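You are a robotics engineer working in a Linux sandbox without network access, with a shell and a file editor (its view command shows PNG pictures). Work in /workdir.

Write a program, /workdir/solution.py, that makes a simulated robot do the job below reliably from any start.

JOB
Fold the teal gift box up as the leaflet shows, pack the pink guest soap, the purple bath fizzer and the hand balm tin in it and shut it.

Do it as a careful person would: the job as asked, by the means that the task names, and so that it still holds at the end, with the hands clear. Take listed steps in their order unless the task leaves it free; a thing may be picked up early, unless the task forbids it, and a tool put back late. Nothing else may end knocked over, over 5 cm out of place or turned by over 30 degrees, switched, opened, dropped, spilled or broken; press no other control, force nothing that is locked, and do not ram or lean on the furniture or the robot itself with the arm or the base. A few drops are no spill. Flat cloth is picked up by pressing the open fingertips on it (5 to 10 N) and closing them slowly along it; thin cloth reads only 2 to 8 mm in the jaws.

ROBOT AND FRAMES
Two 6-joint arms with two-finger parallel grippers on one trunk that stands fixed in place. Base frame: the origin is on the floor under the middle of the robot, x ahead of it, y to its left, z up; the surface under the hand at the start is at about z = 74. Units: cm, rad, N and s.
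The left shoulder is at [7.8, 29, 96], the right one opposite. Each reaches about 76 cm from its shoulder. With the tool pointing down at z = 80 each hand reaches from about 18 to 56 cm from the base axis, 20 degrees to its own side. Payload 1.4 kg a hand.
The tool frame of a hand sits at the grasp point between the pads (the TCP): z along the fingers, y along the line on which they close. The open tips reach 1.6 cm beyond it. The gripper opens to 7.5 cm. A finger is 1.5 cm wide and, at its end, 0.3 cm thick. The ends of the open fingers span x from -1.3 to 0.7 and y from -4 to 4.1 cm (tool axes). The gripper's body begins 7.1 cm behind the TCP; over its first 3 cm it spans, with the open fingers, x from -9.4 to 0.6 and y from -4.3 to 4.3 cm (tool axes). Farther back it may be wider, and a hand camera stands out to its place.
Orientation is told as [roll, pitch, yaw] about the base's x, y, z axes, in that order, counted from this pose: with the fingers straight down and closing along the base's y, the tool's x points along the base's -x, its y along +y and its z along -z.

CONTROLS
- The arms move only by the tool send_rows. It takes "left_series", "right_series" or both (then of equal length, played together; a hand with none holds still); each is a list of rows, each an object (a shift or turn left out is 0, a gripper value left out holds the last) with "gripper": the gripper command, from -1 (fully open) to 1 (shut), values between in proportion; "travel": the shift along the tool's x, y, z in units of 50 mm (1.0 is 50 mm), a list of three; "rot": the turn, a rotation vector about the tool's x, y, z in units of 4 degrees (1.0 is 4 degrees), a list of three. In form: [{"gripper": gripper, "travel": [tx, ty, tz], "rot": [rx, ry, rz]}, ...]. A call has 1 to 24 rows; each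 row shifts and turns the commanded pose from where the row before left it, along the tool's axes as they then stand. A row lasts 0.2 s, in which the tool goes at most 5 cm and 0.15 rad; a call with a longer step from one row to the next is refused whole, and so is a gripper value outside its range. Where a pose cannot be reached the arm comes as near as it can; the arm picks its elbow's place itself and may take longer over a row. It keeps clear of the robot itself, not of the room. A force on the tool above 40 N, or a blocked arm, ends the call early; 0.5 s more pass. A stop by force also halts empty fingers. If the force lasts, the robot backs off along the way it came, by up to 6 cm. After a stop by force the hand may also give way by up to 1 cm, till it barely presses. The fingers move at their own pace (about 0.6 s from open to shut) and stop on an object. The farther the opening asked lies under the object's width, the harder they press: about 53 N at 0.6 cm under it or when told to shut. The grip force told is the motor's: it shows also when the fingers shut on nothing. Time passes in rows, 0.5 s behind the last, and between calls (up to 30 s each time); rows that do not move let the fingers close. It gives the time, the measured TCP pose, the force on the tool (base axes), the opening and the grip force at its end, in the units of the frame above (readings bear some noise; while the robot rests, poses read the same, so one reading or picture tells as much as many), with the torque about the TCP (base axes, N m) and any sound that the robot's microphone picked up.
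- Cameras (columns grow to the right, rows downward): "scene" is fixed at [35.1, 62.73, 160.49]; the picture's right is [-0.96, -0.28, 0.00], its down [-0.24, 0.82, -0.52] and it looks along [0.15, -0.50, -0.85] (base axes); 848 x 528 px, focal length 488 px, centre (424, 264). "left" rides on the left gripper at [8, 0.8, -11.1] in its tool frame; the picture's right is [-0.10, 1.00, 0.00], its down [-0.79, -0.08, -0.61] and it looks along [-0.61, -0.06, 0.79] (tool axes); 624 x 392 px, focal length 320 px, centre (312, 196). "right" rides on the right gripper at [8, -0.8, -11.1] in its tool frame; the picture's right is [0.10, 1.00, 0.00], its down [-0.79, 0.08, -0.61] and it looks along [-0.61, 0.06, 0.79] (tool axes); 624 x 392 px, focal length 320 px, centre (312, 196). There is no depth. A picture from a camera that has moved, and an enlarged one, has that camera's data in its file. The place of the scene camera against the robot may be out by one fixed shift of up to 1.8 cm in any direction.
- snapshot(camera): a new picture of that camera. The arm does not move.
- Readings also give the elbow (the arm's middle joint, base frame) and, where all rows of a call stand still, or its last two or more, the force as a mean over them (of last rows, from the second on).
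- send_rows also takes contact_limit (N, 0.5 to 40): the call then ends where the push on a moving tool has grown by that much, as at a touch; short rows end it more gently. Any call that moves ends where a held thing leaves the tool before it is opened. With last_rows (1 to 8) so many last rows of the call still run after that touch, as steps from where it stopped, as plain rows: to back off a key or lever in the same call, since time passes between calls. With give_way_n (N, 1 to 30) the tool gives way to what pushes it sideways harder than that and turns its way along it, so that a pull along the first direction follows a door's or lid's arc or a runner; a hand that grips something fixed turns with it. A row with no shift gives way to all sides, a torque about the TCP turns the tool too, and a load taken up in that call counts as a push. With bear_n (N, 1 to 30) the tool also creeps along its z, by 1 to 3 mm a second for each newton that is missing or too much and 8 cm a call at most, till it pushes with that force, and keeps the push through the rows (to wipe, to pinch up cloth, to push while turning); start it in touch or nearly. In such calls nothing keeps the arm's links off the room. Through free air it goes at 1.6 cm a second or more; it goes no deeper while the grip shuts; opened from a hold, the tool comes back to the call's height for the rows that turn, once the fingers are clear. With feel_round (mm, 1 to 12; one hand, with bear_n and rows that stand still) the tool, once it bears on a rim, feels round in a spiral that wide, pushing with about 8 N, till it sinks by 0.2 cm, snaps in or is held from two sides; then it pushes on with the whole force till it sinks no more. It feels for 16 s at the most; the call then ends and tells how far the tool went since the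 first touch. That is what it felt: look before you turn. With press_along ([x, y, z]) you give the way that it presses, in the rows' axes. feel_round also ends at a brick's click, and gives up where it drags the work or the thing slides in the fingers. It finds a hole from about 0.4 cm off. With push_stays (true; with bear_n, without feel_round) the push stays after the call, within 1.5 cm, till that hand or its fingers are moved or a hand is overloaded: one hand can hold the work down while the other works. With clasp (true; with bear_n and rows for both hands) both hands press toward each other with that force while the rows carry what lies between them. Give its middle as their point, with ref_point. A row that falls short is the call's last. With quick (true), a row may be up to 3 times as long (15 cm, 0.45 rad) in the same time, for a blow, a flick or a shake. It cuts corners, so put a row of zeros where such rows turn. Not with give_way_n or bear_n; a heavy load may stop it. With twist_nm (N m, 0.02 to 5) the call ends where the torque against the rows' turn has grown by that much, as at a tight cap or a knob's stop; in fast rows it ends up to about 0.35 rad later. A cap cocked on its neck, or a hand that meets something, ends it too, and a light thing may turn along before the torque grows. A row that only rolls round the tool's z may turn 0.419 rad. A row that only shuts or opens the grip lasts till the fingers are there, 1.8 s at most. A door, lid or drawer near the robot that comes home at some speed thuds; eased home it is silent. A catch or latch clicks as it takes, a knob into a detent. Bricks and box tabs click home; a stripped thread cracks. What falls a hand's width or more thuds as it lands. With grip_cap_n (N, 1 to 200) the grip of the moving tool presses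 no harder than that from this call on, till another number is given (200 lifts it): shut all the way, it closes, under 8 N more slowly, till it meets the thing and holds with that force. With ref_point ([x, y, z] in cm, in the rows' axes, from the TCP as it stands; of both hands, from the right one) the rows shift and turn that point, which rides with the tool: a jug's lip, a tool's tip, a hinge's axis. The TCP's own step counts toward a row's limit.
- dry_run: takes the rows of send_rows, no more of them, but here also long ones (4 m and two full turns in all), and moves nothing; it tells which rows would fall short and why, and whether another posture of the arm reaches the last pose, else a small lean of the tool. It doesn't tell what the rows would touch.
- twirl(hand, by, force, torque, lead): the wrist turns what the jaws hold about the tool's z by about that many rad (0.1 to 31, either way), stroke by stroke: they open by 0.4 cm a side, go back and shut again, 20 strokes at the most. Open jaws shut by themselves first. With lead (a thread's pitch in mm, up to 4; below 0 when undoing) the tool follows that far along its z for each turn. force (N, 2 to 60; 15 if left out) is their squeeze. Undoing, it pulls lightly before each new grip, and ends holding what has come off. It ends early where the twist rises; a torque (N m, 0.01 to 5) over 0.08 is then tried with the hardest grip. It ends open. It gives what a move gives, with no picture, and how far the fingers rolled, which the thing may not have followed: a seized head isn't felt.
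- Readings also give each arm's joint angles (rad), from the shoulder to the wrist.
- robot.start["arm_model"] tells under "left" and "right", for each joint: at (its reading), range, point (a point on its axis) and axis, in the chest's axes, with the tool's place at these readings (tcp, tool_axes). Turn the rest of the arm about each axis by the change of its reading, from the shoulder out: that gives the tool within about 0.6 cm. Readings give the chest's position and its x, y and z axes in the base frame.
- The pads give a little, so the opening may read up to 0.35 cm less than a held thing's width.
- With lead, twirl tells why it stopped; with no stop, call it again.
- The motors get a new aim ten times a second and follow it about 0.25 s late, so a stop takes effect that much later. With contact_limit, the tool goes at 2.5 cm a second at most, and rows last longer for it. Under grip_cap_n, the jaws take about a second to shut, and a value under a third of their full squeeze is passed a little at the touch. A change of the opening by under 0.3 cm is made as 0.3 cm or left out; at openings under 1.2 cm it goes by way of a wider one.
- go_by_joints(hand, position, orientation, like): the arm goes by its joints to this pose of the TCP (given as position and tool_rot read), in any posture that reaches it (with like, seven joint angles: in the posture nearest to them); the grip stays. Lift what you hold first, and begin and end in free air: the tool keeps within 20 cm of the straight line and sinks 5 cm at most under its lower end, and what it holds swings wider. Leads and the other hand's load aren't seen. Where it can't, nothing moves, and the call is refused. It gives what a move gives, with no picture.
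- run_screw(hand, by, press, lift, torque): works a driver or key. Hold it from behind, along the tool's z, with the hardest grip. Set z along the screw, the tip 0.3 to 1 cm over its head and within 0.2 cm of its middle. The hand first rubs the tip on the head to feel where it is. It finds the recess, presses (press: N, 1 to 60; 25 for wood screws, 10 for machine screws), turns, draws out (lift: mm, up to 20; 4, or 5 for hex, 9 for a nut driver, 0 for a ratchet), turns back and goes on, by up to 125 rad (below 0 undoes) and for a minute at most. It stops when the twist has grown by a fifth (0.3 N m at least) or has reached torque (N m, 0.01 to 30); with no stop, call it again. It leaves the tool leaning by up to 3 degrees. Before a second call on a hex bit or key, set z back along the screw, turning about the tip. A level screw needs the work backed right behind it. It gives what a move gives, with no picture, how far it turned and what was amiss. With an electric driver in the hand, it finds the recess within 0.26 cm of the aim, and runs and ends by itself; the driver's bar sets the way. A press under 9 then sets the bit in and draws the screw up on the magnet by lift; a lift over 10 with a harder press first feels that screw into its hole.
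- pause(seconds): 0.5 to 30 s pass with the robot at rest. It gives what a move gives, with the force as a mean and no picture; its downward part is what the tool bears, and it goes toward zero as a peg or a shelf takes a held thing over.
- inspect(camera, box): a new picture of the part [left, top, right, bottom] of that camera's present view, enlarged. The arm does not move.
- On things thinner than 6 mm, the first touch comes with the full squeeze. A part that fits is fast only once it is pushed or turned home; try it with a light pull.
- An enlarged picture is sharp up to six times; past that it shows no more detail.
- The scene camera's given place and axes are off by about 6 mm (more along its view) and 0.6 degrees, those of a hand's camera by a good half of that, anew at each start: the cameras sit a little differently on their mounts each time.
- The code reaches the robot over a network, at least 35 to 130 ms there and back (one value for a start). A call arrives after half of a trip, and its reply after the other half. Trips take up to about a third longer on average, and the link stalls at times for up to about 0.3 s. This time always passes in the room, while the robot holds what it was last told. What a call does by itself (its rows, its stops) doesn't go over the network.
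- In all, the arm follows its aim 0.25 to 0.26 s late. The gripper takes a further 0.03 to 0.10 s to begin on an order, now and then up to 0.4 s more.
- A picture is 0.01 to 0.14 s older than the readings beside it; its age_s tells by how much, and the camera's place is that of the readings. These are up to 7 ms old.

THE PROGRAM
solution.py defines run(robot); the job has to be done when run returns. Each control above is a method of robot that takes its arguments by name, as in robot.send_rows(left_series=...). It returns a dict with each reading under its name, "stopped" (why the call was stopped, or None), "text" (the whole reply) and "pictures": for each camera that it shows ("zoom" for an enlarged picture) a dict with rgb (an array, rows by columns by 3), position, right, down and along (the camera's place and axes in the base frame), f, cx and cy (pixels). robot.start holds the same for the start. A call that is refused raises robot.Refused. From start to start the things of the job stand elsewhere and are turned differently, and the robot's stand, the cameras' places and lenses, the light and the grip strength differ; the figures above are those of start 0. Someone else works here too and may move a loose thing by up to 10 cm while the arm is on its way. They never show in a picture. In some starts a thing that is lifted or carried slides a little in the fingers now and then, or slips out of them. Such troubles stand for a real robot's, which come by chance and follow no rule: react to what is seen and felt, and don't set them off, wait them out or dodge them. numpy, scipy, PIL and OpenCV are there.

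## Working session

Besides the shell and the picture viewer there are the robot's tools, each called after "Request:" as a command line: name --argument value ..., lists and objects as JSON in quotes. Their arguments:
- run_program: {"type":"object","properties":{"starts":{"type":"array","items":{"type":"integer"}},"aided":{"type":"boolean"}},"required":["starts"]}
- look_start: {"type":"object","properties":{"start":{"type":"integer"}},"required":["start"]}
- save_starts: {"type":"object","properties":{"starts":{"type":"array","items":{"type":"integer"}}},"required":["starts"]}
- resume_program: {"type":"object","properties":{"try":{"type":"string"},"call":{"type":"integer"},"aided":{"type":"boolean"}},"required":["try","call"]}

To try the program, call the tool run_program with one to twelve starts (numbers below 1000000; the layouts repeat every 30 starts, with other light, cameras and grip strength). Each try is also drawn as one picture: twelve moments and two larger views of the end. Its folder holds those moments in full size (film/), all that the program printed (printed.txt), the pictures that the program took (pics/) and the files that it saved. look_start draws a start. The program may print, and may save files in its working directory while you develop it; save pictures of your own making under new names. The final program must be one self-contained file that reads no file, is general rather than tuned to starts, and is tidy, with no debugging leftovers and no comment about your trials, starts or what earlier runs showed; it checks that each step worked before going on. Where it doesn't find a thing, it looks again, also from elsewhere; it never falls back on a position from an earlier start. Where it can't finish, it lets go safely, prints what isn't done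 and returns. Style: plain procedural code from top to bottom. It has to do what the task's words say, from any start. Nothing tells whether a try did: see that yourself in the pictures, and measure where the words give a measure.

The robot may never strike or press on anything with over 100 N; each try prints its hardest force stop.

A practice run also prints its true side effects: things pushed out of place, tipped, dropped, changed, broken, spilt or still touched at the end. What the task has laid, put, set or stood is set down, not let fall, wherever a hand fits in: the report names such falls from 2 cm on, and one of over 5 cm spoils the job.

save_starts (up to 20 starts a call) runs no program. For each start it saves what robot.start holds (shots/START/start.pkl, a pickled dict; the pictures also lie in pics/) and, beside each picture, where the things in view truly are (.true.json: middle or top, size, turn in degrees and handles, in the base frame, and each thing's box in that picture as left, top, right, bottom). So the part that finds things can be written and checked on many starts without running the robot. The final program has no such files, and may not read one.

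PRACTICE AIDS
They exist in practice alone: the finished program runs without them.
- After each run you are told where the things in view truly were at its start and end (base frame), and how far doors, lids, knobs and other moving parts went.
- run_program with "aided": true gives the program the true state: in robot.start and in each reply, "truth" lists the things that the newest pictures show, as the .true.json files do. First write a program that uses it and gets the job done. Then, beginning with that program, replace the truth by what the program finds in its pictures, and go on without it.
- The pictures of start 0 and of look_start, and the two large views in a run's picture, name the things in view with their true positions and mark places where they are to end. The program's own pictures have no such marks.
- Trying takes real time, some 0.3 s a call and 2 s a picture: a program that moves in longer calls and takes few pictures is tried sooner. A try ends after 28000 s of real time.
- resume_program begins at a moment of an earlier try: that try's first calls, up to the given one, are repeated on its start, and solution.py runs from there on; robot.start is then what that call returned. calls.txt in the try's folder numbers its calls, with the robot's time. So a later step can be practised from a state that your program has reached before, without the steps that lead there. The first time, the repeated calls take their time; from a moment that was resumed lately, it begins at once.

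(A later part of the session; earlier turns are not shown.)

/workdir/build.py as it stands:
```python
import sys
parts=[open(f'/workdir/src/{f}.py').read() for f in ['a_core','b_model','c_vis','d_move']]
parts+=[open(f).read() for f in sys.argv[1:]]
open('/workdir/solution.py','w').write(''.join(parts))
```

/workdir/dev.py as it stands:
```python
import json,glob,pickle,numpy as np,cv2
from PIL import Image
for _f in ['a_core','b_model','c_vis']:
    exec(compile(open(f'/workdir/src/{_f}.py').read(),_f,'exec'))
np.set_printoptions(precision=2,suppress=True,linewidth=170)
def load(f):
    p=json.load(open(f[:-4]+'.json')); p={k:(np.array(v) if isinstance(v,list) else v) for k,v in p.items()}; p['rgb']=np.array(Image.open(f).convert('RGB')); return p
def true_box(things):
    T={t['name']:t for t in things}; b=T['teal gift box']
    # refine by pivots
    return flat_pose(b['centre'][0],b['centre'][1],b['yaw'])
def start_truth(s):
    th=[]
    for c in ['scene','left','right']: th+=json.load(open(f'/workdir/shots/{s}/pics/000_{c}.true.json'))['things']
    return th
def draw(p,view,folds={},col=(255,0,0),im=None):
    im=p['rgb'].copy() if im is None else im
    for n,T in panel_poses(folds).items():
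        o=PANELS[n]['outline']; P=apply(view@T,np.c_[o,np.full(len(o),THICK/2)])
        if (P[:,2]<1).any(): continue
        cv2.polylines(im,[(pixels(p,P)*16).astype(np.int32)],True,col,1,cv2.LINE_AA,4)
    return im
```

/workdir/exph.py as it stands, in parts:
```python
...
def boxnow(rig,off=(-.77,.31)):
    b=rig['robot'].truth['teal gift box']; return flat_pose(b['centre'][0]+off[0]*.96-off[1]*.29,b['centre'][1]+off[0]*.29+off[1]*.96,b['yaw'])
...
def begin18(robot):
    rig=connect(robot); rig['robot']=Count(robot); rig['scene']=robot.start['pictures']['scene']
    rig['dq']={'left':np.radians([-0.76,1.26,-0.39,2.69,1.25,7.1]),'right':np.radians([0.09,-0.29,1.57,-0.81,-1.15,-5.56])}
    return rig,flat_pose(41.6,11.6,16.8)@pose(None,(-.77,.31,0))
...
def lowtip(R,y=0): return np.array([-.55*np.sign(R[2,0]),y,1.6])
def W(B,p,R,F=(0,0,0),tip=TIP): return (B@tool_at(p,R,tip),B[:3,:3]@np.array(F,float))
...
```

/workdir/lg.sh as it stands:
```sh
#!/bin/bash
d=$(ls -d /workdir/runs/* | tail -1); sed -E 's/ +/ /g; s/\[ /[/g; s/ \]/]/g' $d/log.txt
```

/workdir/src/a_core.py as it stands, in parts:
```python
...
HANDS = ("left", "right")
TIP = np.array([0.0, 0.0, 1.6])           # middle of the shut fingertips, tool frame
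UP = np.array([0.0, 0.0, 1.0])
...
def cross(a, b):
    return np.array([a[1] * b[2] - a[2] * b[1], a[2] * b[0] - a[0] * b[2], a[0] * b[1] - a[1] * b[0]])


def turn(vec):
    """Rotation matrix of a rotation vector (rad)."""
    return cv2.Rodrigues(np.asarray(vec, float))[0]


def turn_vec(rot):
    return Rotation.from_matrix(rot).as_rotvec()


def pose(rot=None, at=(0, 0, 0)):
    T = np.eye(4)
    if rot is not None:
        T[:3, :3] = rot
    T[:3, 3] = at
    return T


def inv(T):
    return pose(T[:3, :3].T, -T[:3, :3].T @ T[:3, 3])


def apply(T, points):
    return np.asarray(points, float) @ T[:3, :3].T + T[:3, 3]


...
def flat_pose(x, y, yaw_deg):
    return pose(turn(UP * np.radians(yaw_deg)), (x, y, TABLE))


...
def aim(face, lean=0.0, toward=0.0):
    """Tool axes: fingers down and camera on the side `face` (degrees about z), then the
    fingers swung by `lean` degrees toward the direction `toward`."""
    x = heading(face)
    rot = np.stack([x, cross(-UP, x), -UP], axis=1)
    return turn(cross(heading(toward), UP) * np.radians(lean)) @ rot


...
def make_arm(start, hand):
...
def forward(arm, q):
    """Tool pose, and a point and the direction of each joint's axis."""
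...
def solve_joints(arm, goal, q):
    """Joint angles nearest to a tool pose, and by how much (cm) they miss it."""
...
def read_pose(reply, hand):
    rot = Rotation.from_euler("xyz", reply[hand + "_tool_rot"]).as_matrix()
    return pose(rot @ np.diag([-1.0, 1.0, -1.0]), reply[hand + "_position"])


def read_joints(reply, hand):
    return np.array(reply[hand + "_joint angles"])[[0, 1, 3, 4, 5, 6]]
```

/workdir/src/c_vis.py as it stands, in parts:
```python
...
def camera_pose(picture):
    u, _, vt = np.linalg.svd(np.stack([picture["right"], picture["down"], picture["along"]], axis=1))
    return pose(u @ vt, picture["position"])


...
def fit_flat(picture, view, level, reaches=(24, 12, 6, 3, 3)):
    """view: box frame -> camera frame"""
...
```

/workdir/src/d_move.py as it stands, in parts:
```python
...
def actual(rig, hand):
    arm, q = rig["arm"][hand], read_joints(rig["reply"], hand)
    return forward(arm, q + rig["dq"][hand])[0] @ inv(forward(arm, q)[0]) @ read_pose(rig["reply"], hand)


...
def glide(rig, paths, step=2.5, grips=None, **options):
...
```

```bash
cd /workdir && cat > kin2.py <<'EOF'
from dev import *
from scipy.optimize import least_squares
import os
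data,st=pickle.load(open('runs/022_start18/data.pkl','rb'))
DQ={'left':np.radians([-0.76,1.26,-0.39,2.69,1.25,7.1]),'right':np.radians([0.09,-0.29,1.57,-0.81,-1.15,-5.56])}
ARM={h:make_arm(st,h) for h in HANDS}
K=np.array([80.,80,80,10,10,10])
if not os.path.exists('obs.pkl'):
    obs=[]
    for h,tag,F,cmd,r,p,B in data:
        C=camera_pose(p); H=read_pose(r,h); q=read_joints(r,h); arm=ARM[h]; M=inv(H)@C
        A=forward(arm,q+DQ[h])[0]@inv(forward(arm,q)[0])@H
        try: v,n,m,res=fit_flat(p,inv(A@M)@B,(0.3,0.2),(24,12,6,3,3))
        except Exception as e: print('fail',h,tag); continue
        obs.append((h,tag,F,q,H,M,inv(v),K*(solve_joints(arm,cmd,q)[0]-q),n,m,res,B,A))
    pickle.dump(obs,open('obs.pkl','wb'))
obs=pickle.load(open('obs.pkl','rb'))
for h,tag,F,q,H,M,CB,tau,n,m,res,B,A in obs:
    Ho=B@CB@inv(M); d=apply(Ho,TIP)-apply(A,TIP)
    print(h[0],tag,F,n,m,round(res,2),'dtip',B[:3,:3].T@d,'drot',np.degrees(turn_vec(A[:3,:3].T@Ho[:3,:3])),'tau',tau[1:],'el',q[2].round(2))
EOF
python3 kin2.py | sed -E 's/ +/ /g; s/\[ /[/g; s/ \]/]/g'
```

```text
l high 0 117 148 0.02 dtip [-1.21 -0.68 0.19] drot [1.09 0.55 -0.09] tau [-1.43 0.93 -0.13 -0.02 -0.02] el 0.69
l low 0 86 143 0.0 dtip [-0.87 -0.52 0.4] drot [0.72 0.03 0.17] tau [0.52 0.93 -0.1 -0.02 -0.02] el 0.86
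l F (0, 0, -3) 83 143 0.01 dtip [-0.75 -0.59 0.44] drot [0.72 0.06 0.26] tau [1.23 0.18 0.05 0.01 -0.06] el 0.9
l F (0, 0, -9) 83 144 0.01 dtip [-0.83 -0.77 0.59] drot [0.66 0.1 0.43] tau [3.49 2.52 -0.02 0.12 0.] el 0.89
l F (2, 0, -9) 82 144 0.01 dtip [-0.92 -0.9 0.62] drot [0.78 -0.17 0.46] tau [3.68 0.77 -0.36 0.22 -0.07] el 0.9
l F (5, 0, -9) 69 154 0.21 dtip [-1.06 1.94 0.94] drot [-0.36 -2.41 0.68] tau [2.5 1.3 -1.17 0.44 -0.2] el 0.89
l F (-2, 0, -9) 85 144 0.02 dtip [-0.51 -0.71 0.64] drot [0.13 0.02 0.48] tau [3.82 3.3 0.36 -0.06 0.08] el 0.89
l F (-5, 0, -9) 86 144 0.01 dtip [-0.38 -0.64 0.65] drot [-0.11 -0.07 0.51] tau [4.26 4.16 0.97 -0.24 0.19] el 0.89
l F (0, 4, -9) 86 144 0.01 dtip [-0.77 -1.17 0.65] drot [0.48 -0.47 0.77] tau [3.91 3.03 0.33 0.74 0.08] el 0.89
l F (0, -4, -9) 86 144 0.01 dtip [-0.7 -0.51 0.59] drot [0.62 0.3 0.1] tau [3.59 1.15 -0.44 -0.51 -0.09] el 0.9
l up 0 96 144 0.01 dtip [-0.94 -0.52 0.31] drot [0.81 0.13 0.08] tau [-1.14 0.96 -0.04 -0.02 0.] el 0.84
l high 0 118 219 0.03 dtip [-0.56 0.13 -0.11] drot [-0.09 -0.66 0.44] tau [-0.11 0.19 -0.01 -0.01 0.2] el 1.35
l low 0 117 212 0.02 dtip [-0.55 0.15 -0.1] drot [-0.08 -0.61 0.46] tau [-0.12 0.23 -0.02 -0.01 0.24] el 1.36
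l F (0, 0, -3) 120 200 0.02 dtip [-0.5 0.12 -0.06] drot [-0.11 -0.51 0.48] tau [-0.04 0.1 -0.01 0.01 0.25] el 1.38
l F (0, 0, -9) 116 197 0.03 dtip [-0.52 0.18 -0.06] drot [-0.19 -0.72 0.41] tau [-0.12 0.24 -0.01 -0.01 0.25] el 1.39
l F (2, 0, -9) 114 190 0.02 dtip [-0.54 0.12 -0.07] drot [-0.2 -0.67 0.49] tau [-0.2 0.28 -0.03 0.01 0.25] el 1.41
l F (5, 0, -9) 112 185 0.04 dtip [-0.5 0.18 -0.05] drot [-0.21 -0.75 0.45] tau [-0.08 0.15 -0.01 -0. 0.24] el 1.41
l F (-2, 0, -9) 110 181 0.03 dtip [-0.49 0.16 -0.09] drot [-0.22 -0.73 0.37] tau [-0.03 0.19 -0.02 0.01 0.27] el 1.42
l F (-5, 0, -9) 113 177 0.01 dtip [-0.47 0.21 -0.02] drot [-0.18 -0.65 0.41] tau [0.07 -0.09 0. -0.01 0.27] el 1.43
l F (0, 4, -9) 122 172 0.04 dtip [-0.47 0.15 -0.06] drot [-0.12 -0.66 0.5] tau [-0.04 0.05 0.01 -0.02 0.25] el 1.44
l F (0, -4, -9) 120 168 0.05 dtip [-0.46 0.12 -0.03] drot [-0.19 -0.64 0.52] tau [-0.08 0.26 -0.02 -0.01 0.25] el 1.44
l up 0 119 166 0.02 dtip [-0.43 0.19 -0.01] drot [-0.17 -0.59 0.45] tau [-0.1 0.29 -0.04 0. 0.25] el 1.44
l high 0 115 237 0.02 dtip [-0.56 -0.54 0.11] drot [0.19 -0.7 0.37] tau [0.72 -0.69 0.09 -0.07 0.] el 1.47
l low 0 78 236 0.03 dtip [-0.44 -0.9 0.02] drot [0.62 -0.59 0.7] tau [0.76 -0.76 0.08 -0.07 0.02] el 1.56
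l F (0, 0, -3) 49 207 0.43 dtip [1. 0.28 2.42] drot [-2.95 -0.05 1.1] tau [1.18 -0.25 0.2 -0.08 0.] el 1.58
l F (0, 0, -9) 50 214 0.43 dtip [1. 0.36 2.33] drot [-2.99 -0.17 0.87] tau [3.63 1.6 0.34 -0.05 0.06] el 1.57
l F (2, 0, -9) 49 213 0.12 dtip [0.9 0.14 2.32] drot [-2.64 -0.14 1.13] tau [3.44 0.25 -0.05 0.05 -0.02] el 1.58
l F (5, 0, -9) 44 173 0.03 dtip [-0.54 -0.64 -0.04] drot [-2.86 -4.47 -4.17] tau [2.11 0.04 -0.37 0.03 -0.08] el 1.57
l F (-2, 0, -9) 43 209 0.04 dtip [-2.51 -2.36 -2.67] drot [2.3 -10.1 -10.26] tau [3.75 1.81 1.39 -0.23 0.26] el 1.58
l F (-5, 0, -9) 44 208 0.24 dtip [-1.23 -1.42 -1.39] drot [-2.37 -7.54 -7.89] tau [4.37 3.36 1.91 -0.22 0.39] el 1.58
l F (0, 4, -9) 47 208 0.3 dtip [-1.42 -1.87 -1.35] drot [-2.53 -8.26 -7.89] tau [3.81 1.45 0.92 0.62 0.2] el 1.58
l F (0, -4, -9) 45 211 0.13 dtip [-1.42 -1.07 -1.45] drot [-1. -7. -7.58] tau [3.4 0.85 0.52 -0.72 0.1] el 1.58
l up 0 78 237 0.07 dtip [-0.58 -0.72 -0.34] drot [0.91 -0.79 0.28] tau [-0.66 -1.27 0.23 -0.05 0.] el 1.56
l high 0 177 253 0.02 dtip [0.03 -0.56 -0.61] drot [0.91 -0.68 0.72] tau [-0.21 0.11 0. 0. 0.02] el 2.73
l low 0 183 253 0.02 dtip [0.02 -0.5 -0.7] drot [0.92 -0.57 0.74] tau [0.03 0.09 -0. -0.02 -0.01] el 2.74
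l F (0, 0, -3) 183 253 0.02 dtip [0.02 -0.5 -0.7] drot [0.92 -0.56 0.73] tau [0.03 0.09 -0. -0.02 -0.01] el 2.74
l F (0, 0, -9) 184 253 0.01 dtip [0.03 -0.49 -0.71] drot [0.93 -0.59 0.74] tau [0.03 0.09 -0. -0.02 -0.01] el 2.74
l F (2, 0, -9) 183 253 0.02 dtip [0.02 -0.5 -0.7] drot [0.92 -0.56 0.74] tau [0.03 0.09 -0. -0.02 -0.01] el 2.74
l F (5, 0, -9) 184 253 0.02 dtip [0.02 -0.5 -0.7] drot [0.93 -0.57 0.73] tau [0.03 0.09 -0. -0.02 -0.01] el 2.74
l F (-2, 0, -9) 184 253 0.02 dtip [0.02 -0.51 -0.71] drot [0.91 -0.58 0.74] tau [0.03 0.09 -0. -0.02 -0.01] el 2.74
l F (-5, 0, -9) 181 254 0.02 dtip [-0.01 -0.54 -0.72] drot [0.92 -0.53 0.74] tau [0.1 -0.02 0. -0.02 -0.02] el 2.74
l F (0, 4, -9) 182 254 0.02 dtip [-0. -0.54 -0.73] drot [0.91 -0.54 0.75] tau [0.1 -0.02 0. -0.02 -0.02] el 2.74
l F (0, -4, -9) 181 254 0.01 dtip [-0. -0.53 -0.72] drot [0.92 -0.52 0.75] tau [0.1 -0.02 0. -0.02 -0.02] el 2.74
l up 0 181 254 0.01 dtip [-0.01 -0.54 -0.72] drot [0.92 -0.51 0.74] tau [0.1 -0.02 0. -0.02 -0.02] el 2.74
r high 0 153 172 0.01 dtip [-0.4 -0.48 0.45] drot [0.11 0.28 0.33] tau [0.29 0.45 -0.04 -0.04 -0.03] el 2.2
r low 0 128 173 0.01 dtip [-0.42 -0.27 0.25] drot [0.01 0.21 0.11] tau [0.47 0.31 -0.04 -0.04 0.] el 2.28
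r F (0, 0, -3) 128 186 0.0 dtip [-0.29 -0.35 0.26] drot [0.15 0.13 0.09] tau [1.56 0.64 0.24 0.02 -0.01] el 2.29
r F (0, 0, -9) 124 187 0.01 dtip [-0.25 -0.28 0.39] drot [0.18 -0.1 0.08] tau [3.57 2.37 0.77 0.2 -0.] el 2.29
r F (2, 0, -9) 127 186 0.01 dtip [-0.38 -0.18 0.34] drot [0.02 -0.2 0.05] tau [3.21 1.32 0.46 0.42 -0.1] el 2.29
r F (5, 0, -9) 127 186 0.01 dtip [-0.49 -0.14 0.3] drot [-0.24 -0.32 0.1] tau [2.84 0.24 -0.06 0.75 -0.24] el 2.29
r F (-2, 0, -9) 127 187 0.01 dtip [-0.01 -0.28 0.42] drot [0.73 -0.05 -0.05] tau [4.08 2.63 1.17 0.04 0.05] el 2.29
r F (-5, 0, -9) 127 187 0.01 dtip [0.23 -0.36 0.46] drot [1.12 -0.11 0.01] tau [4.45 3.69 1.69 -0.28 0.2] el 2.29
r F (0, 4, -9) 129 186 0.01 dtip [-0.13 -0.52 0.25] drot [0.35 0.25 0.32] tau [3.18 0.79 0.34 -0.15 0.08] el 2.29
r F (0, -4, -9) 127 187 0.01 dtip [-0.19 -0.01 0.49] drot [0.43 -0.58 -0.1] tau [3.95 2.93 1.38 0.82 -0.03] el 2.29
r up 0 132 173 0.01 dtip [-0.37 -0.43 0.26] drot [-0.01 0.28 0.21] tau [-0.42 -0.53 0.04 0.05 0.] el 2.28
r high 0 129 159 0.01 dtip [-0.68 0.05 0.63] drot [-0.17 -0.21 0.6] tau [0.31 0.02 -0.02 0.01 0.03] el 0.91
r low 0 105 161 0.01 dtip [-0.57 -0.17 0.75] drot [-0.15 -0.15 0.79] tau [0.68 -0.23 -0.04 0.01 0.02] el 1.04
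r F (0, 0, -3) 94 154 0.02 dtip [-0.51 -0.08 0.66] drot [-0.18 -0.25 0.66] tau [1.11 1.05 -0.06 0.06 -0.] el 1.05
r F (0, 0, -9) 93 153 0.02 dtip [-0.5 0.04 0.78] drot [-0.31 -0.25 0.63] tau [4.26 1.74 0.08 0.19 -0.04] el 1.06
r F (2, 0, -9) 95 153 0.02 dtip [-0.5 0.07 0.74] drot [-0.37 -0.29 0.64] tau [3.73 1.07 -0.42 0.22 -0.1] el 1.06
r F (5, 0, -9) 94 153 0.03 dtip [-0.67 0.11 0.7] drot [-0.56 -0.09 0.7] tau [3.15 0.19 -1.17 0.25 -0.26] el 1.05
r F (-2, 0, -9) 94 153 0.02 dtip [-0.34 -0.06 0.78] drot [-0.18 -0.7 0.61] tau [4.29 3.19 0.49 0.14 -0.01] el 1.05
r F (-5, 0, -9) 95 153 0.02 dtip [-0.14 -0.06 0.83] drot [0.07 -1.08 0.41] tau [4.79 4.06 1.19 0.15 0.09] el 1.05
r F (0, 4, -9) 95 153 0.02 dtip [-0.39 -0.36 0.75] drot [0.06 -0.43 0.82] tau [3.93 1.92 -0.04 -0.45 0.05] el 1.05
r F (0, -4, -9) 93 153 0.0 dtip [-0.51 0.29 0.79] drot [-0.74 -0.4 0.53] tau [4.25 2.07 0.16 0.88 -0.2] el 1.05
r up 0 108 162 0.02 dtip [-0.66 -0.06 0.64] drot [-0.17 -0.08 0.8] tau [-0.43 -0.75 0.08 0.03 -0.] el 1.03
r high 0 180 316 0.03 dtip [-0.63 -0.72 0.45] drot [0.45 -0.11 0.83] tau [1.39 -2.37 0.14 0.04 -0.02] el 0.48
r low 0 135 316 0.01 dtip [-0.5 -0.73 0.49] drot [0.54 0.14 0.8] tau [0.54 -0.26 0.02 -0.01 -0.01] el 0.48
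r F (0, 0, -3) 135 316 0.01 dtip [-0.58 -0.8 0.52] drot [0.4 0.11 0.88] tau [3.76 -0.99 0.01 0. -0.07] el 0.51
r F (0, 0, -9) 133 316 0.01 dtip [-0.53 -0.75 0.68] drot [0.5 0.14 0.89] tau [4.69 4.31 -0.36 0.05 -0.07] el 0.49
r F (2, 0, -9) 134 316 0.01 dtip [-0.6 -0.6 0.65] drot [0.43 0.01 0.82] tau [5.54 1.09 -0.61 0.11 -0.21] el 0.51
r F (5, 0, -9) 132 316 0.01 dtip [-0.85 -0.47 0.58] drot [0.25 -0.16 0.84] tau [4.07 2.05 -1.14 0.17 -0.25] el 0.49
r F (-2, 0, -9) 129 316 0.01 dtip [-0.42 -0.82 0.66] drot [0.98 0.38 0.77] tau [5.58 4.08 0.55 -0.02 0.09] el 0.48
r F (-5, 0, -9) 133 316 0.02 dtip [-0.36 -0.84 0.72] drot [1.25 0.5 1.03] tau [5.66 5.73 1.01 -0.11 0.22] el 0.46
r F (0, 4, -9) 134 316 0.02 dtip [-0.68 -1.02 0.64] drot [0.64 0.46 1.42] tau [6. 1.27 -0.11 -0.61 -0.05] el 0.47
r F (0, -4, -9) 130 316 0.01 dtip [-0.62 -0.24 0.79] drot [1.12 -0.13 0.76] tau [5.36 3.36 0.09 0.73 -0.01] el 0.46
r up 0 140 316 0.01 dtip [-0.77 -0.64 0.42] drot [0.39 0.16 1.11] tau [-0.04 -0.24 0.01 0.02 0.03] el 0.46
```

```bash
cd /workdir && cat > kin3.py <<'EOF'
from dev import *
from scipy.optimize import least_squares
data,st=pickle.load(open('runs/022_start18/data.pkl','rb'))
ARM={h:make_arm(st,h) for h in HANDS}
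obs=[o for o in pickle.load(open('obs.pkl','rb')) if o[10]<.1 and o[8]>70]
# add the older free-air data
d2,st2=pickle.load(open('runs/004_start18/data.pkl','rb'))
B0=flat_pose(41.6,11.6,16.8)@pose(None,(-.77,.31,0))
K=np.array([80.,80,80,10,10,10])
import os
if not os.path.exists('obs2.pkl'):
  o2=[]
  for h,T,r,p in d2:
    C=camera_pose(p); H=read_pose(r,h); q=read_joints(r,h)
    try: v,n,m,res=fit_flat(p,inv(C)@B0,(0.3,0.2),(60,40,24,12,6,3,3))
    except Exception: continue
    if n>60 and n>.5*m: o2.append((h,'old',0,q,H,inv(H)@C,inv(v),K*(solve_joints(ARM[h],T,q)[0]-q),n,m,res,B0,None))
  pickle.dump(o2,open('obs2.pkl','wb'))
obs=[o for k,o in enumerate(obs) if not(o[0]=='left' and o[1]=='F' and abs(o[7][1])<.3)]+pickle.load(open('obs2.pkl','rb'))
def grav(arm,q):
    F,pts,ax=forward(arm,q)
    com=[(pts[1]+pts[2])/2,(pts[2]+pts[3])/2,pts[3],(pts[4]+pts[5])/2,apply(F,[-3.4,0,-10])]
    mass=[1.3,1.0,.4,.4,.8]; tau=np.zeros(6)
    for j in range(1,6):
        for k in range(j-1,5): tau[j]+=np.cross(com[k]-pts[j],[0,0,-9.8*mass[k]/100])@ax[j]
    return tau
G=[grav(ARM[o[0]],o[3]) for o in obs]
def resid(x,model):
    Bx=B0@pose(turn([0,0,x[2]]),[x[0],x[1],0]); out=[]
    for (h,tag,F,q,H,M,CB,tau,n,m,res,B,A),g in zip(obs,G):
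        y=x[3:33] if h=='left' else x[33:63]; arm=ARM[h]
        dq=y[:6].copy()
        if model>=1: dq-=y[12:18]*tau
        if model>=2: dq+=y[12:18]*g
        if model==3: dq+=y[18:24]*np.tanh((g-tau)/.1)
        if model==4: dq+=y[18:24]*np.sin(q)+y[24:30]*np.cos(q)
        Hp=forward(arm,q+dq)[0]@inv(forward(arm,q)[0])@H
        Ho=Bx@CB@inv(M)@inv(pose(turn(y[9:12]),y[6:9]))
        out.append(np.r_[apply(Ho,TIP)-apply(Hp,TIP),np.degrees(turn_vec(Ho[:3,:3]@Hp[:3,:3].T))*.3])
    return np.r_[np.ravel(out),x[:2]*.1,x[2],np.tile(np.r_[[1]*6,[.2]*3,[10]*3,[1]*6,[3]*12],2)*x[3:]]
for model in (0,1,2,3,4):
    s=least_squares(resid,np.zeros(63),args=(model,),loss='soft_l1',f_scale=.2,max_nfev=12)
    r=s.fun[:-63].reshape(-1,6)
    print('model',model,'rms',r.std(0),'max',np.abs(r).max(0),'box',s.x[:3])
    for y in (s.x[3:33],s.x[33:]): print('    dq',np.degrees(y[:6]),'mount',y[6:9],np.degrees(y[9:12]),'flex',np.degrees(y[12:18]),'x',np.degrees(y[18:]))
    if model==2:
        for o,rr in zip(obs,r):
            if np.abs(rr).max()>.2: print('      ',o[0][0],o[1],o[2],o[3][2].round(2),rr)
EOF
python3 kin3.py | sed -E 's/ +/ /g; s/\[ /[/g; s/ \]/]/g'
```

```text
model 0 rms [0.31 0.21 0.18 0.08 0.1 0.11] max [0.98 0.58 0.47 0.23 0.26 0.4] box [-0. 0.05 0.02]
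 dq [-0.48 0.77 0.17 2.65 1.02 11.34] mount [-0.1 -0.08 0.02] [0.04 -0.06 3.6] flex [0. -0. -0. 0. -0. 0.] x [-0. 0. -0. 0. 0. 0. -0. -0. -0. 0. 0. -0.]
 dq [-0.27 -1.22 1.96 -0.32 -1.39 -1.26] mount [0.07 0.03 -0.04] [-0.15 0.02 -4.83] flex [0. 0. 0. 0. 0. 0.] x [0. 0. 0. 0. 0. 0. 0. 0. 0. 0. 0. 0.]
model 1 rms [0.53 0.35 0.15 0.09 0.14 0.1] max [1.73 0.9 0.45 0.25 0.4 0.41] box [0. 0. 0.]
 dq [0.07 0.31 1.13 2.13 0.73 4.12] mount [-0. -0. -0.] [0.06 0.12 -3.14] flex [0.08 0.13 -0.06 0.11 0.12 -0.08] x [0. -0. 0. -0. 0. -0. 0. 0. -0. 0. 0. 0.]
 dq [-0.12 -1.05 1.55 0.5 -1.13 -2.28] mount [0. 0. -0.] [0.17 -0.36 -2.77] flex [0.19 0.01 0. 0.51 0.21 -0.02] x [0. 0. 0. 0. 0. 0. 0. 0. 0. 0. 0. 0.]
model 2 rms [0.62 0.56 0.17 0.21 0.39 0.4] max [1.84 1.63 0.51 0.7 0.96 0.79] box [0. 0. -0.02]
 dq [-0.28 -0.04 0.26 0.93 0.13 1.69] mount [-0. -0. -0.] [0.05 0.27 -1.46] flex [0.03 0.01 0.27 0.2 -0.02 -0.03] x [-0. -0. 0. -0. -0. 0. 0. 0. -0. -0. 0. 0.]
 dq [0.66 -0.34 0.52 0.22 -0.5 -1.55] mount [0. 0. -0.] [0.01 -0.31 -1.67] flex [0.14 -0.07 0.21 0.04 0.13 -0.02] x [0. 0. 0. 0. 0. 0. 0. 0. 0. 0. 0. 0.]
 l high 0 0.69 [-1.25 -0.61 0.1 0.43 0.96 0.76]
 l low 0 0.86 [-0.92 -0.38 0.25 0.28 0.81 0.75]
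 l F (0, 0, -3) 0.9 [-0.69 -0.42 0.36 0.3 0.75 0.73]
 l F (0, 0, -9) 0.89 [-1.1 -0.55 0.22 0.35 0.92 0.68]
 l F (2, 0, -9) 0.9 [-0.84 -0.75 0.45 0.23 0.76 0.68]
 l F (-2, 0, -9) 0.89 [-0.96 -0.38 0.19 0.39 0.85 0.72]
 l F (-5, 0, -9) 0.89 [-1.04 -0.25 0.1 0.42 0.89 0.73]
 l F (0, 4, -9) 0.89 [-1.04 -0.87 0.23 0.21 0.85 0.64]
 l F (0, -4, -9) 0.9 [-0.8 -0.33 0.37 0.4 0.83 0.76]
 l up 0 0.84 [-1. -0.38 0.19 0.32 0.84 0.76]
 l high 0 1.35 [-0.31 0.59 -0.01 -0.04 0.14 0.79]
 l low 0 1.36 [-0.3 0.61 -0.01 -0.02 0.13 0.79]
 l up 0 1.44 [-0.24 0.72 0.03 0.03 0.09 0.78]
 l high 0 1.47 [0.01 -0.07 0.09 -0.1 0.58 0.75]
 l low 0 1.56 [0.2 -0.39 -0.13 -0.02 0.69 0.64]
 l up 0 1.56 [0.11 -0.25 -0.39 -0.05 0.78 0.72]
 l high 0 2.73 [0.55 0.01 0.13 -0.49 0.17 0.57]
 l low 0 2.74 [0.52 0.07 0.04 -0.47 0.2 0.57]
 l up 0 2.74 [0.52 0.02 0.04 -0.47 0.2 0.57]
 r high 0 2.2 [0.19 -0.08 0.37 0.03 -0.38 -0.05]
 r low 0 2.28 [-0.02 -0.05 0.08 -0.02 -0.36 0.03]
 r F (0, 0, -3) 2.29 [0.05 -0.18 0.08 -0. -0.37 0.02]
 r F (0, 0, -9) 2.29 [-0.05 -0.31 0.13 0. -0.32 0.03]
 r F (2, 0, -9) 2.29 [-0.07 -0.14 0.16 0.06 -0.32 0.05]
 r F (5, 0, -9) 2.29 [-0.01 -0.03 0.21 0.11 -0.3 0.05]
 r F (-2, 0, -9) 2.29 [0.13 -0.24 0.15 0.05 -0.46 -0.02]
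 r F (-5, 0, -9) 2.29 [0.2 -0.35 0.11 0.06 -0.48 -0.06]
 r F (0, 4, -9) 2.29 [0.17 -0.22 0.13 0.02 -0.4 -0.03]
 r F (0, -4, -9) 2.29 [-0.08 -0.15 0.19 0.12 -0.36 0.03]
 r up 0 2.28 [0.11 -0.04 0.15 0.01 -0.36 0.02]
 r high 0 0.91 [-0.48 -0.75 -0.07 0.2 -0.13 -0.02]
 r low 0 1.04 [-0.37 -0.97 0.07 0.2 -0.1 -0.08]
 r F (0, 0, -3) 1.05 [-0.53 -0.92 -0.13 0.19 -0.06 -0.04]
 r F (0, 0, -9) 1.06 [-0.57 -0.8 0.11 0.22 -0.06 -0.02]
 r F (2, 0, -9) 1.06 [-0.5 -0.75 0.1 0.26 -0.1 -0.03]
 r F (5, 0, -9) 1.05 [-0.53 -0.79 0.11 0.29 -0.07 -0.04]
 r F (-2, 0, -9) 1.05 [-0.54 -0.95 -0.02 0.23 -0.1 -0.07]
 r F (-5, 0, -9) 1.05 [-0.5 -0.85 -0.03 0.22 -0.2 -0.03]
 r F (0, 4, -9) 1.05 [-0.46 -0.98 0.05 0.19 -0.12 -0.05]
 r F (0, -4, -9) 1.05 [-0.58 -0.8 0.08 0.32 -0.03 -0.05]
 r up 0 1.03 [-0.47 -0.83 -0.06 0.2 -0.09 -0.06]
 r high 0 0.48 [0.11 -1.01 0.09 0.36 -0.39 -0.17]
 r low 0 0.48 [-0.04 -1.09 -0.23 0.29 -0.29 -0.19]
 r F (0, 0, -3) 0.51 [0.04 -1.12 0.07 0.31 -0.35 -0.21]
 r F (0, 0, -9) 0.49 [-0.38 -1.3 -0.24 0.18 -0.1 -0.21]
 r F (2, 0, -9) 0.51 [-0.18 -1.02 0.1 0.3 -0.27 -0.19]
 r F (5, 0, -9) 0.49 [-1.19 -1.38 -0.14 0.24 -0.13 -0.47]
 r F (-2, 0, -9) 0.48 [-0.87 -1.63 -0.17 0.23 -0.28 -0.52]
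 r F (-5, 0, -9) 0.46 [-0.44 -1.44 -0.28 0.21 -0.23 -0.31]
 r F (0, 4, -9) 0.47 [-0.38 -1.3 0.11 0.24 -0.33 -0.31]
 r F (0, -4, -9) 0.46 [-0.49 -1.11 -0.01 0.37 -0.25 -0.29]
 r up 0 0.46 [-0.44 -1.16 -0.33 0.23 -0.24 -0.26]
 l old 0 1.63 [1.84 0.66 -0.05 0.62 -0.03 0.66]
 l old 0 1.64 [0.95 -0.29 0.11 0.54 -0.02 0.7]
 l old 0 1.55 [0.08 0.05 0. 0.16 -0.1 0.67]
 l old 0 0.99 [0.11 -0.8 0.29 0.27 -0.01 0.72]
 l old 0 1.63 [1.19 0.18 0.14 0.2 0.17 0.7]
 l old 0 2.22 [-0.09 0.11 -0.15 0.23 0.28 0.76]
 l old 0 1.13 [0.42 -0.44 0.3 0.51 0.43 0.59]
 l old 0 2.01 [1.45 0.3 0.04 0.42 0.34 0.65]
 l old 0 1.73 [1.57 0.76 -0.01 0.69 0.06 0.75]
 l old 0 1.5 [-0.4 -0.38 -0.01 -0.06 0.13 0.73]
 l old 0 1.0 [0.32 -0.57 0.06 0.17 -0.56 0.48]
 l old 0 1.25 [0.06 0.05 -0.17 0.7 -0.22 0.7]
 l old 0 1.55 [1.46 -0.44 0.44 0.06 0.47 0.66]
 l old 0 1.2 [0.67 -0.38 0.1 0.4 -0.11 0.76]
 r old 0 1.25 [-0.17 0.22 -0.07 0.07 0.14 -0.11]
 r old 0 1.4 [-0.01 -0.25 -0.02 0.3 -0.19 0.01]
 r old 0 1.47 [-0.51 0.41 0.07 0.16 0.21 -0.13]
 r old 0 1.75 [-0.57 0.54 0.08 0.1 0.18 -0.08]
 r old 0 1.45 [-0.11 0.25 0.02 0.23 -0.06 -0.03]
 r old 0 1.72 [-0.73 0.19 0.14 0.01 0.14 -0.02]
 r old 0 0.72 [-0.01 -0.76 -0.24 0.37 -0.29 -0.17]
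 r old 0 2.4 [-0.75 0.41 0.1 -0.09 0.1 -0.05]
 r old 0 1.64 [-0.22 0.59 0.51 0.28 -0.1 -0.08]
 r old 0 1.36 [-0.13 0.26 0.04 0.07 0.1 -0.09]
model 3 rms [0.6 0.55 0.17 0.23 0.37 0.41] max [1.58 1.52 0.5 0.72 1.01 0.8] box [0. 0. -0.02]
 dq [-0.28 -0.03 0.23 0.86 0.11 1.66] mount [-0. -0. -0.] [0.01 0.27 -1.44] flex [0.03 0.02 0.2 0.13 -0.01 -0.03] x [0. 0.03 0.23 0.52 -0.05 -0.08 0. 0. 0. -0. 0. -0.]
 dq [0.67 -0.29 0.49 0.22 -0.49 -1.54] mount [0. 0. -0.] [0.03 -0.32 -1.66] flex [0.07 -0.05 0.18 -0. 0.07 -0.02] x [0. -0.29 0.26 0.02 0.33 -0.09 0. 0. 0. 0. 0. 0.]
model 4 rms [0.59 0.49 0.16 0.21 0.34 0.39] max [1.97 1.44 0.44 0.67 0.79 1.01] box [0. 0. -0.02]
 dq [-0.17 0.02 0.21 0.67 0.08 1.6] mount [-0. -0. -0.] [0.05 0.23 -1.38] flex [0.01 0.01 0.23 0.17 -0.02 -0.03] x [-0.22 -0.07 0.14 0.51 0.09 -0.61 -0.09 0.06 0.24 0.43 -0.1 0.63]
 dq [0.3 -0.22 0.54 0.15 -0.31 -1.39] mount [0. 0. -0.] [0.04 -0.31 -1.51] flex [0.14 -0.08 0.19 0.08 0.13 -0.02] x [0.46 -0.03 0.32 0.09 -0.31 0.36 0. -0.29 0.21 0.11 0.18 -0.84]
```

```bash
cd /workdir && python3 - <<'EOF'
s=open('kin3.py').read()
s=s[:s.index('for model in (0')]+'''for model in (0,1,2,3,4):
    x=np.zeros(63)
    for it in range(4):
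        f=resid(x,model)
        if it<2: J=np.array([(resid(x+1e-4*e,model)-f)/1e-4 for e in np.eye(63)]).T
        x-=np.linalg.lstsq(J,f,rcond=None)[0]
    r=resid(x,model)[:-63].reshape(-1,6)
    print('model',model,'rms',r.std(0),'max',np.abs(r).max(0),'box',x[:3])
    for y in (x[3:33],x[33:]): print('    dq',np.degrees(y[:6]),'mount',y[6:9],np.degrees(y[9:12]),'flex',np.degrees(y[12:18]),'x',np.degrees(y[18:]) if model>2 else '')
    if model==2:
        for o,rr in zip(obs,r):
            if np.abs(rr).max()>.3: print('      ',o[0][0],o[1],o[2],o[3][2].round(2),rr)
'''
s=s.replace("[10]*3,[1]*6","[30]*3,[1]*6").replace("[.2]*3","[.5]*3")
open('kin3.py','w').write(s)
EOF
python3 kin3.py | sed -E 's/ +/ /g; s/\[ /[/g; s/ \]/]/g'
```

```text
model 0 rms [0.22 0.16 0.12 0.07 0.1 0.11] max [0.99 0.42 0.38 0.19 0.27 0.4] box [-0.14 0.56 0.03]
 dq [-1.26 0.13 0.56 3.28 1.1 7.36] mount [-0.26 -0.66 0.33] [0. -0.19 0.04] flex [-0. 0. -0. 0. -0. -0.] x 
 dq [0.48 -0.33 0.96 -0.2 -1.36 -5.77] mount [0.16 0.36 -0.38] [-0.04 -0.01 -0.03] flex [0. 0. 0. -0. 0. 0.] x 
model 1 rms [0.18 0.12 0.08 0.06 0.07 0.1] max [0.78 0.41 0.33 0.16 0.33 0.42] box [-0.13 0.57 0.03]
 dq [-1.23 0.24 0.49 3.25 1.16 7.31] mount [-0.26 -0.67 0.31] [0.08 -0.22 0.04] flex [0.2 0.11 -0.12 0.86 0.63 -0.39] x 
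 dq [0.5 -0.07 0.91 -0.27 -1.27 -5.67] mount [0.16 0.38 -0.48] [-0.07 -0.02 -0.03] flex [0.18 0.03 0.03 0.41 0.53 0.42] x 
model 2 rms [0.18 0.12 0.09 0.06 0.06 0.1] max [0.78 0.41 0.32 0.14 0.29 0.42] box [-0.18 0.65 0.03]
 dq [-1.34 -1.26 0.99 3.41 1.06 7.26] mount [-0.23 -0.67 0.56] [-0.03 -0.14 0.04] flex [0.2 0.1 -0.08 0.96 0.6 -0.4] x 
 dq [0.57 -0.55 0.81 -0.25 -1.33 -5.67] mount [0.17 0.39 -0.37] [-0.05 -0.03 -0.03] flex [0.18 0.02 0.03 0.42 0.53 0.39] x 
 l high 0 0.69 [-0.36 -0.14 -0. 0.06 0.07 0.06]
 l up 0 1.56 [0.01 -0.14 -0.32 -0.05 0.16 0.05]
 r F (5, 0, -9) 0.49 [-0.78 -0.1 0.03 0.06 -0.09 -0.33]
 r F (-2, 0, -9) 0.48 [-0.63 -0.41 0.02 0.01 -0.11 -0.42]
 r F (0, 4, -9) 0.47 [-0.34 -0.04 0.05 0.02 -0.05 -0.16]
 r up 0 0.46 [-0.31 0.01 -0.03 -0.02 -0.05 -0.13]
 r old 0 0.81 [-0.36 0.21 -0.12 0.01 -0.12 0.09]
 r old 0 1.64 [-0.12 0.31 0.12 -0.07 -0.1 -0.01]
model 3 rms [0.18 0.12 0.09 0.06 0.06 0.1] max [0.72 0.38 0.32 0.13 0.28 0.4] box [-0.18 0.65 0.03]
 dq [-1.34 -1.13 0.88 3.45 1.04 7.21] mount [-0.22 -0.67 0.57] [-0.05 -0.15 0.04] flex [0.19 0.1 -0.09 0.64 0.33 -3.24] x [0.02 -0.17 0.1 0.16 0.09 0.49 -0. 0. 0. 0. -0. -0.]
 dq [0.56 -0.48 0.81 -0.21 -1.35 -5.67] mount [0.16 0.38 -0.36] [-0.03 -0.05 -0.03] flex [0.16 0.02 0.04 0.49 0.12 1.9] x [0.03 -0.05 -0.05 -0.07 0.17 -0.27 0. -0. 0. 0. -0. 0.]
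model 4 rms [0.15 0.11 0.08 0.06 0.07 0.09] max [0.68 0.43 0.37 0.13 0.26 0.33] box [-0.13 0.64 0.03]
 dq [-1. -1.71 2.14 2.81 0.6 7.35] mount [-0.22 -0.62 0.38] [-0.03 -0.12 0.03] flex [0.17 0.1 -0.06 0.76 0.7 0.53] x [-0.46 -0.12 -1.27 -0. 0.46 -0.17 -0.21 1.03 0.5 0.36 -0.13 -0.32]
 dq [-3.03 -1.5 1.44 -0.33 -0.48 -5.45] mount [0.21 0.36 -0.44] [-0.03 0.08 -0.03] flex [0.15 0.03 0.02 0.47 0.67 0.14] x [2.11 0.68 -0.83 0.18 -0.94 -0.04 3.05 0.94 -0.15 -0.38 -0.09 -0.42]
```

```bash
cd /workdir && for d in runs/00[5-9]* runs/01[0-2]*; do echo "== $d"; sed -n '/^def run/,$p' $d/solution.py | grep -n -i -E "drag|yaw|turn" | head -5; cat $d/log.txt $d/printed.txt 2>/dev/null | grep -i -E "drag|turn" | cut -c1-200 | head -8; done
```

```text
== runs/005_start0
== runs/006_start0
3:    def W(p,R): return B@tool_at(p,R)
== runs/007_start0
3:    def W(p,R): return B@tool_at(p,R)
== runs/008_start0
== runs/009_start0
3:    def W(p,R,F=(0,0,0)): return (B@tool_at(p,R),B[:3,:3]@F)
== runs/010_start18
3:    def W(p,R,F=(0,0,0),tip=TIP): return (B@tool_at(p,R,tip),B[:3,:3]@F)
== runs/011_start18
3:    def W(p,R,F=(0,0,0),tip=TIP): return (B@tool_at(p,R,tip),B[:3,:3]@F)
== runs/012_start18
3:    def W(p,R,F=(0,0,0),tip=TIP): return (B@tool_at(p,R,tip),B[:3,:3]@F)
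```

```bash
cd /workdir && sed -n '/^def run/,$p' runs/005_start0/solution.py | cut -c1-200; cat runs/005_start0/printed.txt runs/005_start0/log.txt 2>/dev/null| cut -c1-220 | head -40; grep -l -i "box\[[^]]*[1-9]\." runs/*/log.txt
```

```text
def run(robot):
    rig=connect(robot); data=[]
    sc=robot.start['pictures']['scene']; C=camera_pose(sc)
    P=np.array([46,12,86.]); d=unit(P-C[:3,3])
    glide(rig,{'right':[tool_at((28,-36,92),aim(180))]},4)
    z=unit(np.array([1,-0.1,-0.5])-d*(d@np.array([1,-0.1,-0.5])))
    for name in ('y','x'):
        if name=='y':
            y=-d; x=cross(y,z)
            if x[2]<0: x,y=-x,-y
        else:
            x=-d; y=cross(z,x)
        T=pose(np.stack([x,y,z],1),P)
        print(name,solve_joints(rig['arm']['left'],T,read_joints(rig['reply'],'left')))
        for w in (7.5,0):
            glide(rig,{'left':[T]},3)
            send(rig,{'left':[T]},{'left':w})
            for c,half in ((-9,95),(-2,42)):
                uv=pixels(sc,apply(inv(C)@T,np.array([[-2,0,c]])))[0]
                p=robot.inspect(camera='scene',box=[int(uv[0]-half),int(uv[1]-half),int(uv[0]+half),int(uv[1]+half)])['pictures']['zoom']
                data.append((name,w,{k:v for k,v in rig['reply'].items() if k!='pictures'},p))
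    pickle.dump(data,open('data.pkl','wb'))
y (array([ 0.66354669,  1.03871354,  2.58447446, -1.50589   ,  2.44595314,
        2.02949   ]), np.float64(15.146627424896053))
x (array([-2.38477441,  2.02949   ,  2.97759977, -1.50589   ,  0.60306359,
        0.62099278]), np.float64(39.984663859187876))
```

```bash
cd /workdir && cat > exp.py <<'EOF'

def run(robot):
    rig,B=begin18(robot)
    glide(rig,{'left':[W(B,(2,14,14),aim(150,20,330))],'right':[W(B,(-3,-24,14),aim(240,20,40))]},4,{'left':7.5,'right':4})
    rig['robot'].snapshot(camera='scene')
    h='left'
    for lean,n,d,rot in ((20,5,(-4,0),0),(20,12,(4,0),0),(0,5,(0,4),0),(0,12,(0,-4),0),(20,8,(0,0),20),(0,3,(0,0),-20)):
        B=boxnow(rig); R=aim(150,lean,330); tip=rig['tip'][h]=lowtip(R) if lean else TIP
        glide(rig,{h:[W(B,(0,5,2),R,tip=tip)]},3)
        glide(rig,{h:[W(B,(0,5,.2),R,tip=tip),W(B,(0,5,.2),R,(0,0,-n),tip)]},1); st(rig,B,f'lean{lean} n{n} press',[h])
        for t in (.5,1):
            D=np.array([*d,0.]); f=.5*n*D/max(1,np.linalg.norm(D))-n*UP
            glide(rig,{h:[W(B,np.array([0,5,.2])+t*D,turn(UP*np.radians(rot*t))@R,f,tip)]},.7); st(rig,B,f'  {d} {rot}',[h])
        A=actual(rig,h); glide(rig,{h:[A,pose(None,(0,0,2))@A]},1); st(rig,B,'  up',[h])
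EOF
python3 build.py exph.py exp.py
```

```text
(no output)
```

Request:
run_program --starts '[18]' --aided true

```text
start 18: the program ran to its end; ended at 41 s after 32 calls; force stops 0; side effects: none; picture: runs/023_start18/film.png
truly, at the start (base frame, cm): teal gift box middle [41.6, 11.6, 74.1], turned 17.0 degrees; pink guest soap middle [29.4, -14.4, 75.2], turned -113.0 degrees; teal gift box inside top [41.5, 11.8, 74.3], turned 17.0 degrees; purple bath fizzer middle [48.6, -14.2, 75.1], turned 37.0 degrees; hand balm tin middle [52.4, -26.2, 75.0], turned 71.0 degrees; teal gift box left side middle [29.8, 8.0, 74.1], turned to 0.0 degrees (shut 90.0, open 0.0); teal gift box left front ear middle [32.9, -2.3, 74.1], turned to -0.0 degrees (shut 90.0, open 0.0); teal gift box left back ear middle [26.7, 18.3, 74.1], turned to 0.0 degrees (shut 90.0, open 0.0); teal gift box front wall middle [44.7, 1.2, 74.1], turned to -0.0 degrees (shut 90.0, open 0.0); teal gift box back wall middle [38.4, 22.0, 74.1], turned to -0.0 degrees (shut 90.0, open 0.0); teal gift box wall top middle [45.6, -1.6, 74.1], turned to -0.0 degrees (shut 90.0, open 0.0); teal gift box left lid wing middle [24.5, 28.9, 74.1], turned to 0.0 degrees (shut 90.0, open 0.0); teal gift box inner wall middle [46.4, -4.4, 74.1], turned to -0.0 degrees (shut 90.0, open 0.0); teal gift box lid middle [35.4, 31.8, 74.1], turned to 0.0 degrees (shut 90.0, open 0.0); teal gift box right side middle [53.3, 15.2, 74.1], turned to 0.0 degrees (shut 90.0, open 0.0); teal gift box right front ear middle [56.5, 4.9, 74.1], turned to -0.0 degrees (shut 90.0, open 0.0)
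truly, at the end (base frame, cm): teal gift box middle [43.5, 10.5, 74.2], turned 17.0 degrees; pink guest soap middle [29.4, -14.4, 75.2], turned -113.0 degrees; teal gift box inside top [43.4, 10.7, 74.3], turned 17.0 degrees; purple bath fizzer middle [48.6, -14.2, 75.1], turned 37.0 degrees; hand balm tin middle [52.4, -26.2, 75.0], turned 71.0 degrees; teal gift box back wall middle [40.3, 20.9, 74.1], turned to -0.0 degrees (shut 90.0, open 0.0); teal gift box right back ear middle [52.1, 24.5, 74.2], turned to 0.0 degrees (shut 90.0, open 0.0); teal gift box left back ear middle [28.6, 17.2, 74.2], turned to 0.0 degrees (shut 90.0, open 0.0); teal gift box right side middle [55.3, 14.2, 74.2], turned to 0.0 degrees (shut 90.0, open 0.0); teal gift box left side middle [31.7, 6.9, 74.2], turned to 0.0 degrees (shut 90.0, open 0.0); teal gift box lid middle [37.2, 30.7, 74.1], turned to 0.0 degrees (shut 90.0, open 0.0); teal gift box front wall middle [46.7, 0.2, 74.2], turned to 0.0 degrees (shut 90.0, open 0.0); teal gift box inner wall middle [48.5, -5.5, 74.2], turned to 0.0 degrees (shut 90.0, open 0.0); teal gift box wall top middle [47.6, -2.7, 74.2], turned to 0.0 degrees (shut 90.0, open 0.0); teal gift box right lid wing middle [47.9, 34.4, 74.2], turned to 0.0 degrees (shut 90.0, open 0.0); teal gift box left lid wing middle [26.4, 27.7, 74.2], turned to 0.0 degrees (shut 90.0, open 0.0)
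truly, parts that move: teal gift box left side turns from 90 (shut) to 0 (open) degrees: 0 at the start, 0 to 0 on the way, 0 at the end; teal gift box left front ear turns from 90 (shut) to 0 (open) degrees: -0 at the start, -0 to -0 on the way, 0 at the end; teal gift box left back ear turns from 90 (shut) to 0 (open) degrees: 0 at the start, 0 to 0 on the way, 0 at the end; teal gift box front wall turns from 90 (shut) to 0 (open) degrees: -0 at the start, -0 to -0 on the way, 0 at the end; teal gift box back wall turns from 90 (shut) to 0 (open) degrees: -0 at the start, -0 to -0 on the way, -0 at the end; teal gift box wall top turns from 90 (shut) to 0 (open) degrees: -0 at the start, -0 to -0 on the way, 0 at the end; teal gift box left lid wing turns from 90 (shut) to 0 (open) degrees: 0 at the start, 0 to 0 on the way, 0 at the end; teal gift box inner wall turns from 90 (shut) to 0 (open) degrees: -0 at the start, -0 to -0 on the way, 0 at the end
```

```bash
cd /workdir && ./lg.sh
```

```text
6 lean20 n5 press L[-0.34 5.25 0.03] F[0.5 -0.2 -4.6] box[0. 0.] -0 t0 
7 (-4, 0) 0 L[-2.24 5.01 0.06] F[-1.8 -0.1 -4.5] box[-0.9 0.1] -0 t0 
8 (-4, 0) 0 L[-4.16 4.98 0.1] F[-1.7 -0. -4.7] box[-1.8 0.] -0 t0 
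10 up L[-4.17 5.27 1.85] F[-0.7 0.1 2.1] box[-1.9 0.] -0 t0 
12 lean20 n12 press L[-0.46 5.19 -0.07] F[0.8 -0.4 -11.] box[0. 0.] -0 t0 
13 (4, 0) 0 L[2.22 5.46 0.] F[5.4 -0.5 -10.3] box[1.7 -0.1] -0 t0 
14 (4, 0) 0 L[4.35 5.24 -0.06] F[5.4 -0.1 -9.5] box[3.2 -0.5] 1 t0 
16 up L[4.13 5.34 1.57] F[-0.7 0.6 2.5] box[3.3 -0.4] 1 t0 
19 lean0 n5 press L[-0.03 5.17 -0.23] F[0. -0.1 -3.] box[0. 0.] 0 t0 
20 (0, 4) 0 L[-0.08 7.38 -0.16] F[0.2 1.9 -3.4] box[-0. 0.9] 0 t0 
21 (0, 4) 0 L[-0.22 9.36 -0.16] F[0.5 1.8 -3.5] box[-0.2 1.7] 0 t0 
22 up L[-0.51 9.35 1.54] F[0.3 0.2 1.5] box[-0.2 1.7] 0 t0 
25 lean0 n12 press L[-0.02 5.03 -0.34] F[0.4 -0.1 -9.2] box[0. 0.] 0 t0 
26 (0, -4) 0 L[0.1 2.34 -0.29] F[0. -5.3 -9.1] box[0.1 -1.5] 0 t0 
27 (0, -4) 0 L[0.23 0.35 -0.31] F[-0. -5.3 -9.1] box[0.2 -3.] -1 t0 
29 up L[0.09 0.65 1.37] F[-0.1 -0.1 1.3] box[0.2 -3.] -1 t0 
32 lean20 n8 press L[-0.61 5.3 -0.08] F[0.6 -0.1 -7.2] box[0. 0.] -0 t0 
33 (0, 0) 20 L[-0.4 5.21 -0.04] F[0.5 -0.1 -7.4] box[0. 0.1] -0 t0 
34 (0, 0) 20 L[-0.47 5.31 -0.1] F[0.5 0.1 -7.] box[0. 0.1] -0 t0 
35 up L[-0.65 5.55 1.72] F[0.1 -0.2 0.5] box[0. 0.1] -0 t0 
38 lean0 n3 press L[0.02 5.08 -0.03] F[-0.1 -0. -1.8] box[0. 0.] -0 t0 
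39 (0, 0) -20 L[0.01 5.27 -0.2] F[0.1 -0. -1.4] box[0. 0.] -0 t0 
40 (0, 0) -20 L[-0.08 5.36 -0.19] F[0. -0.3 -1.] box[-0. -0.1] -0 t0 
41 up L[-0.25 5.52 1.59] F[-0.1 0.1 1.1] box[-0. -0.1] -0 t0 
```

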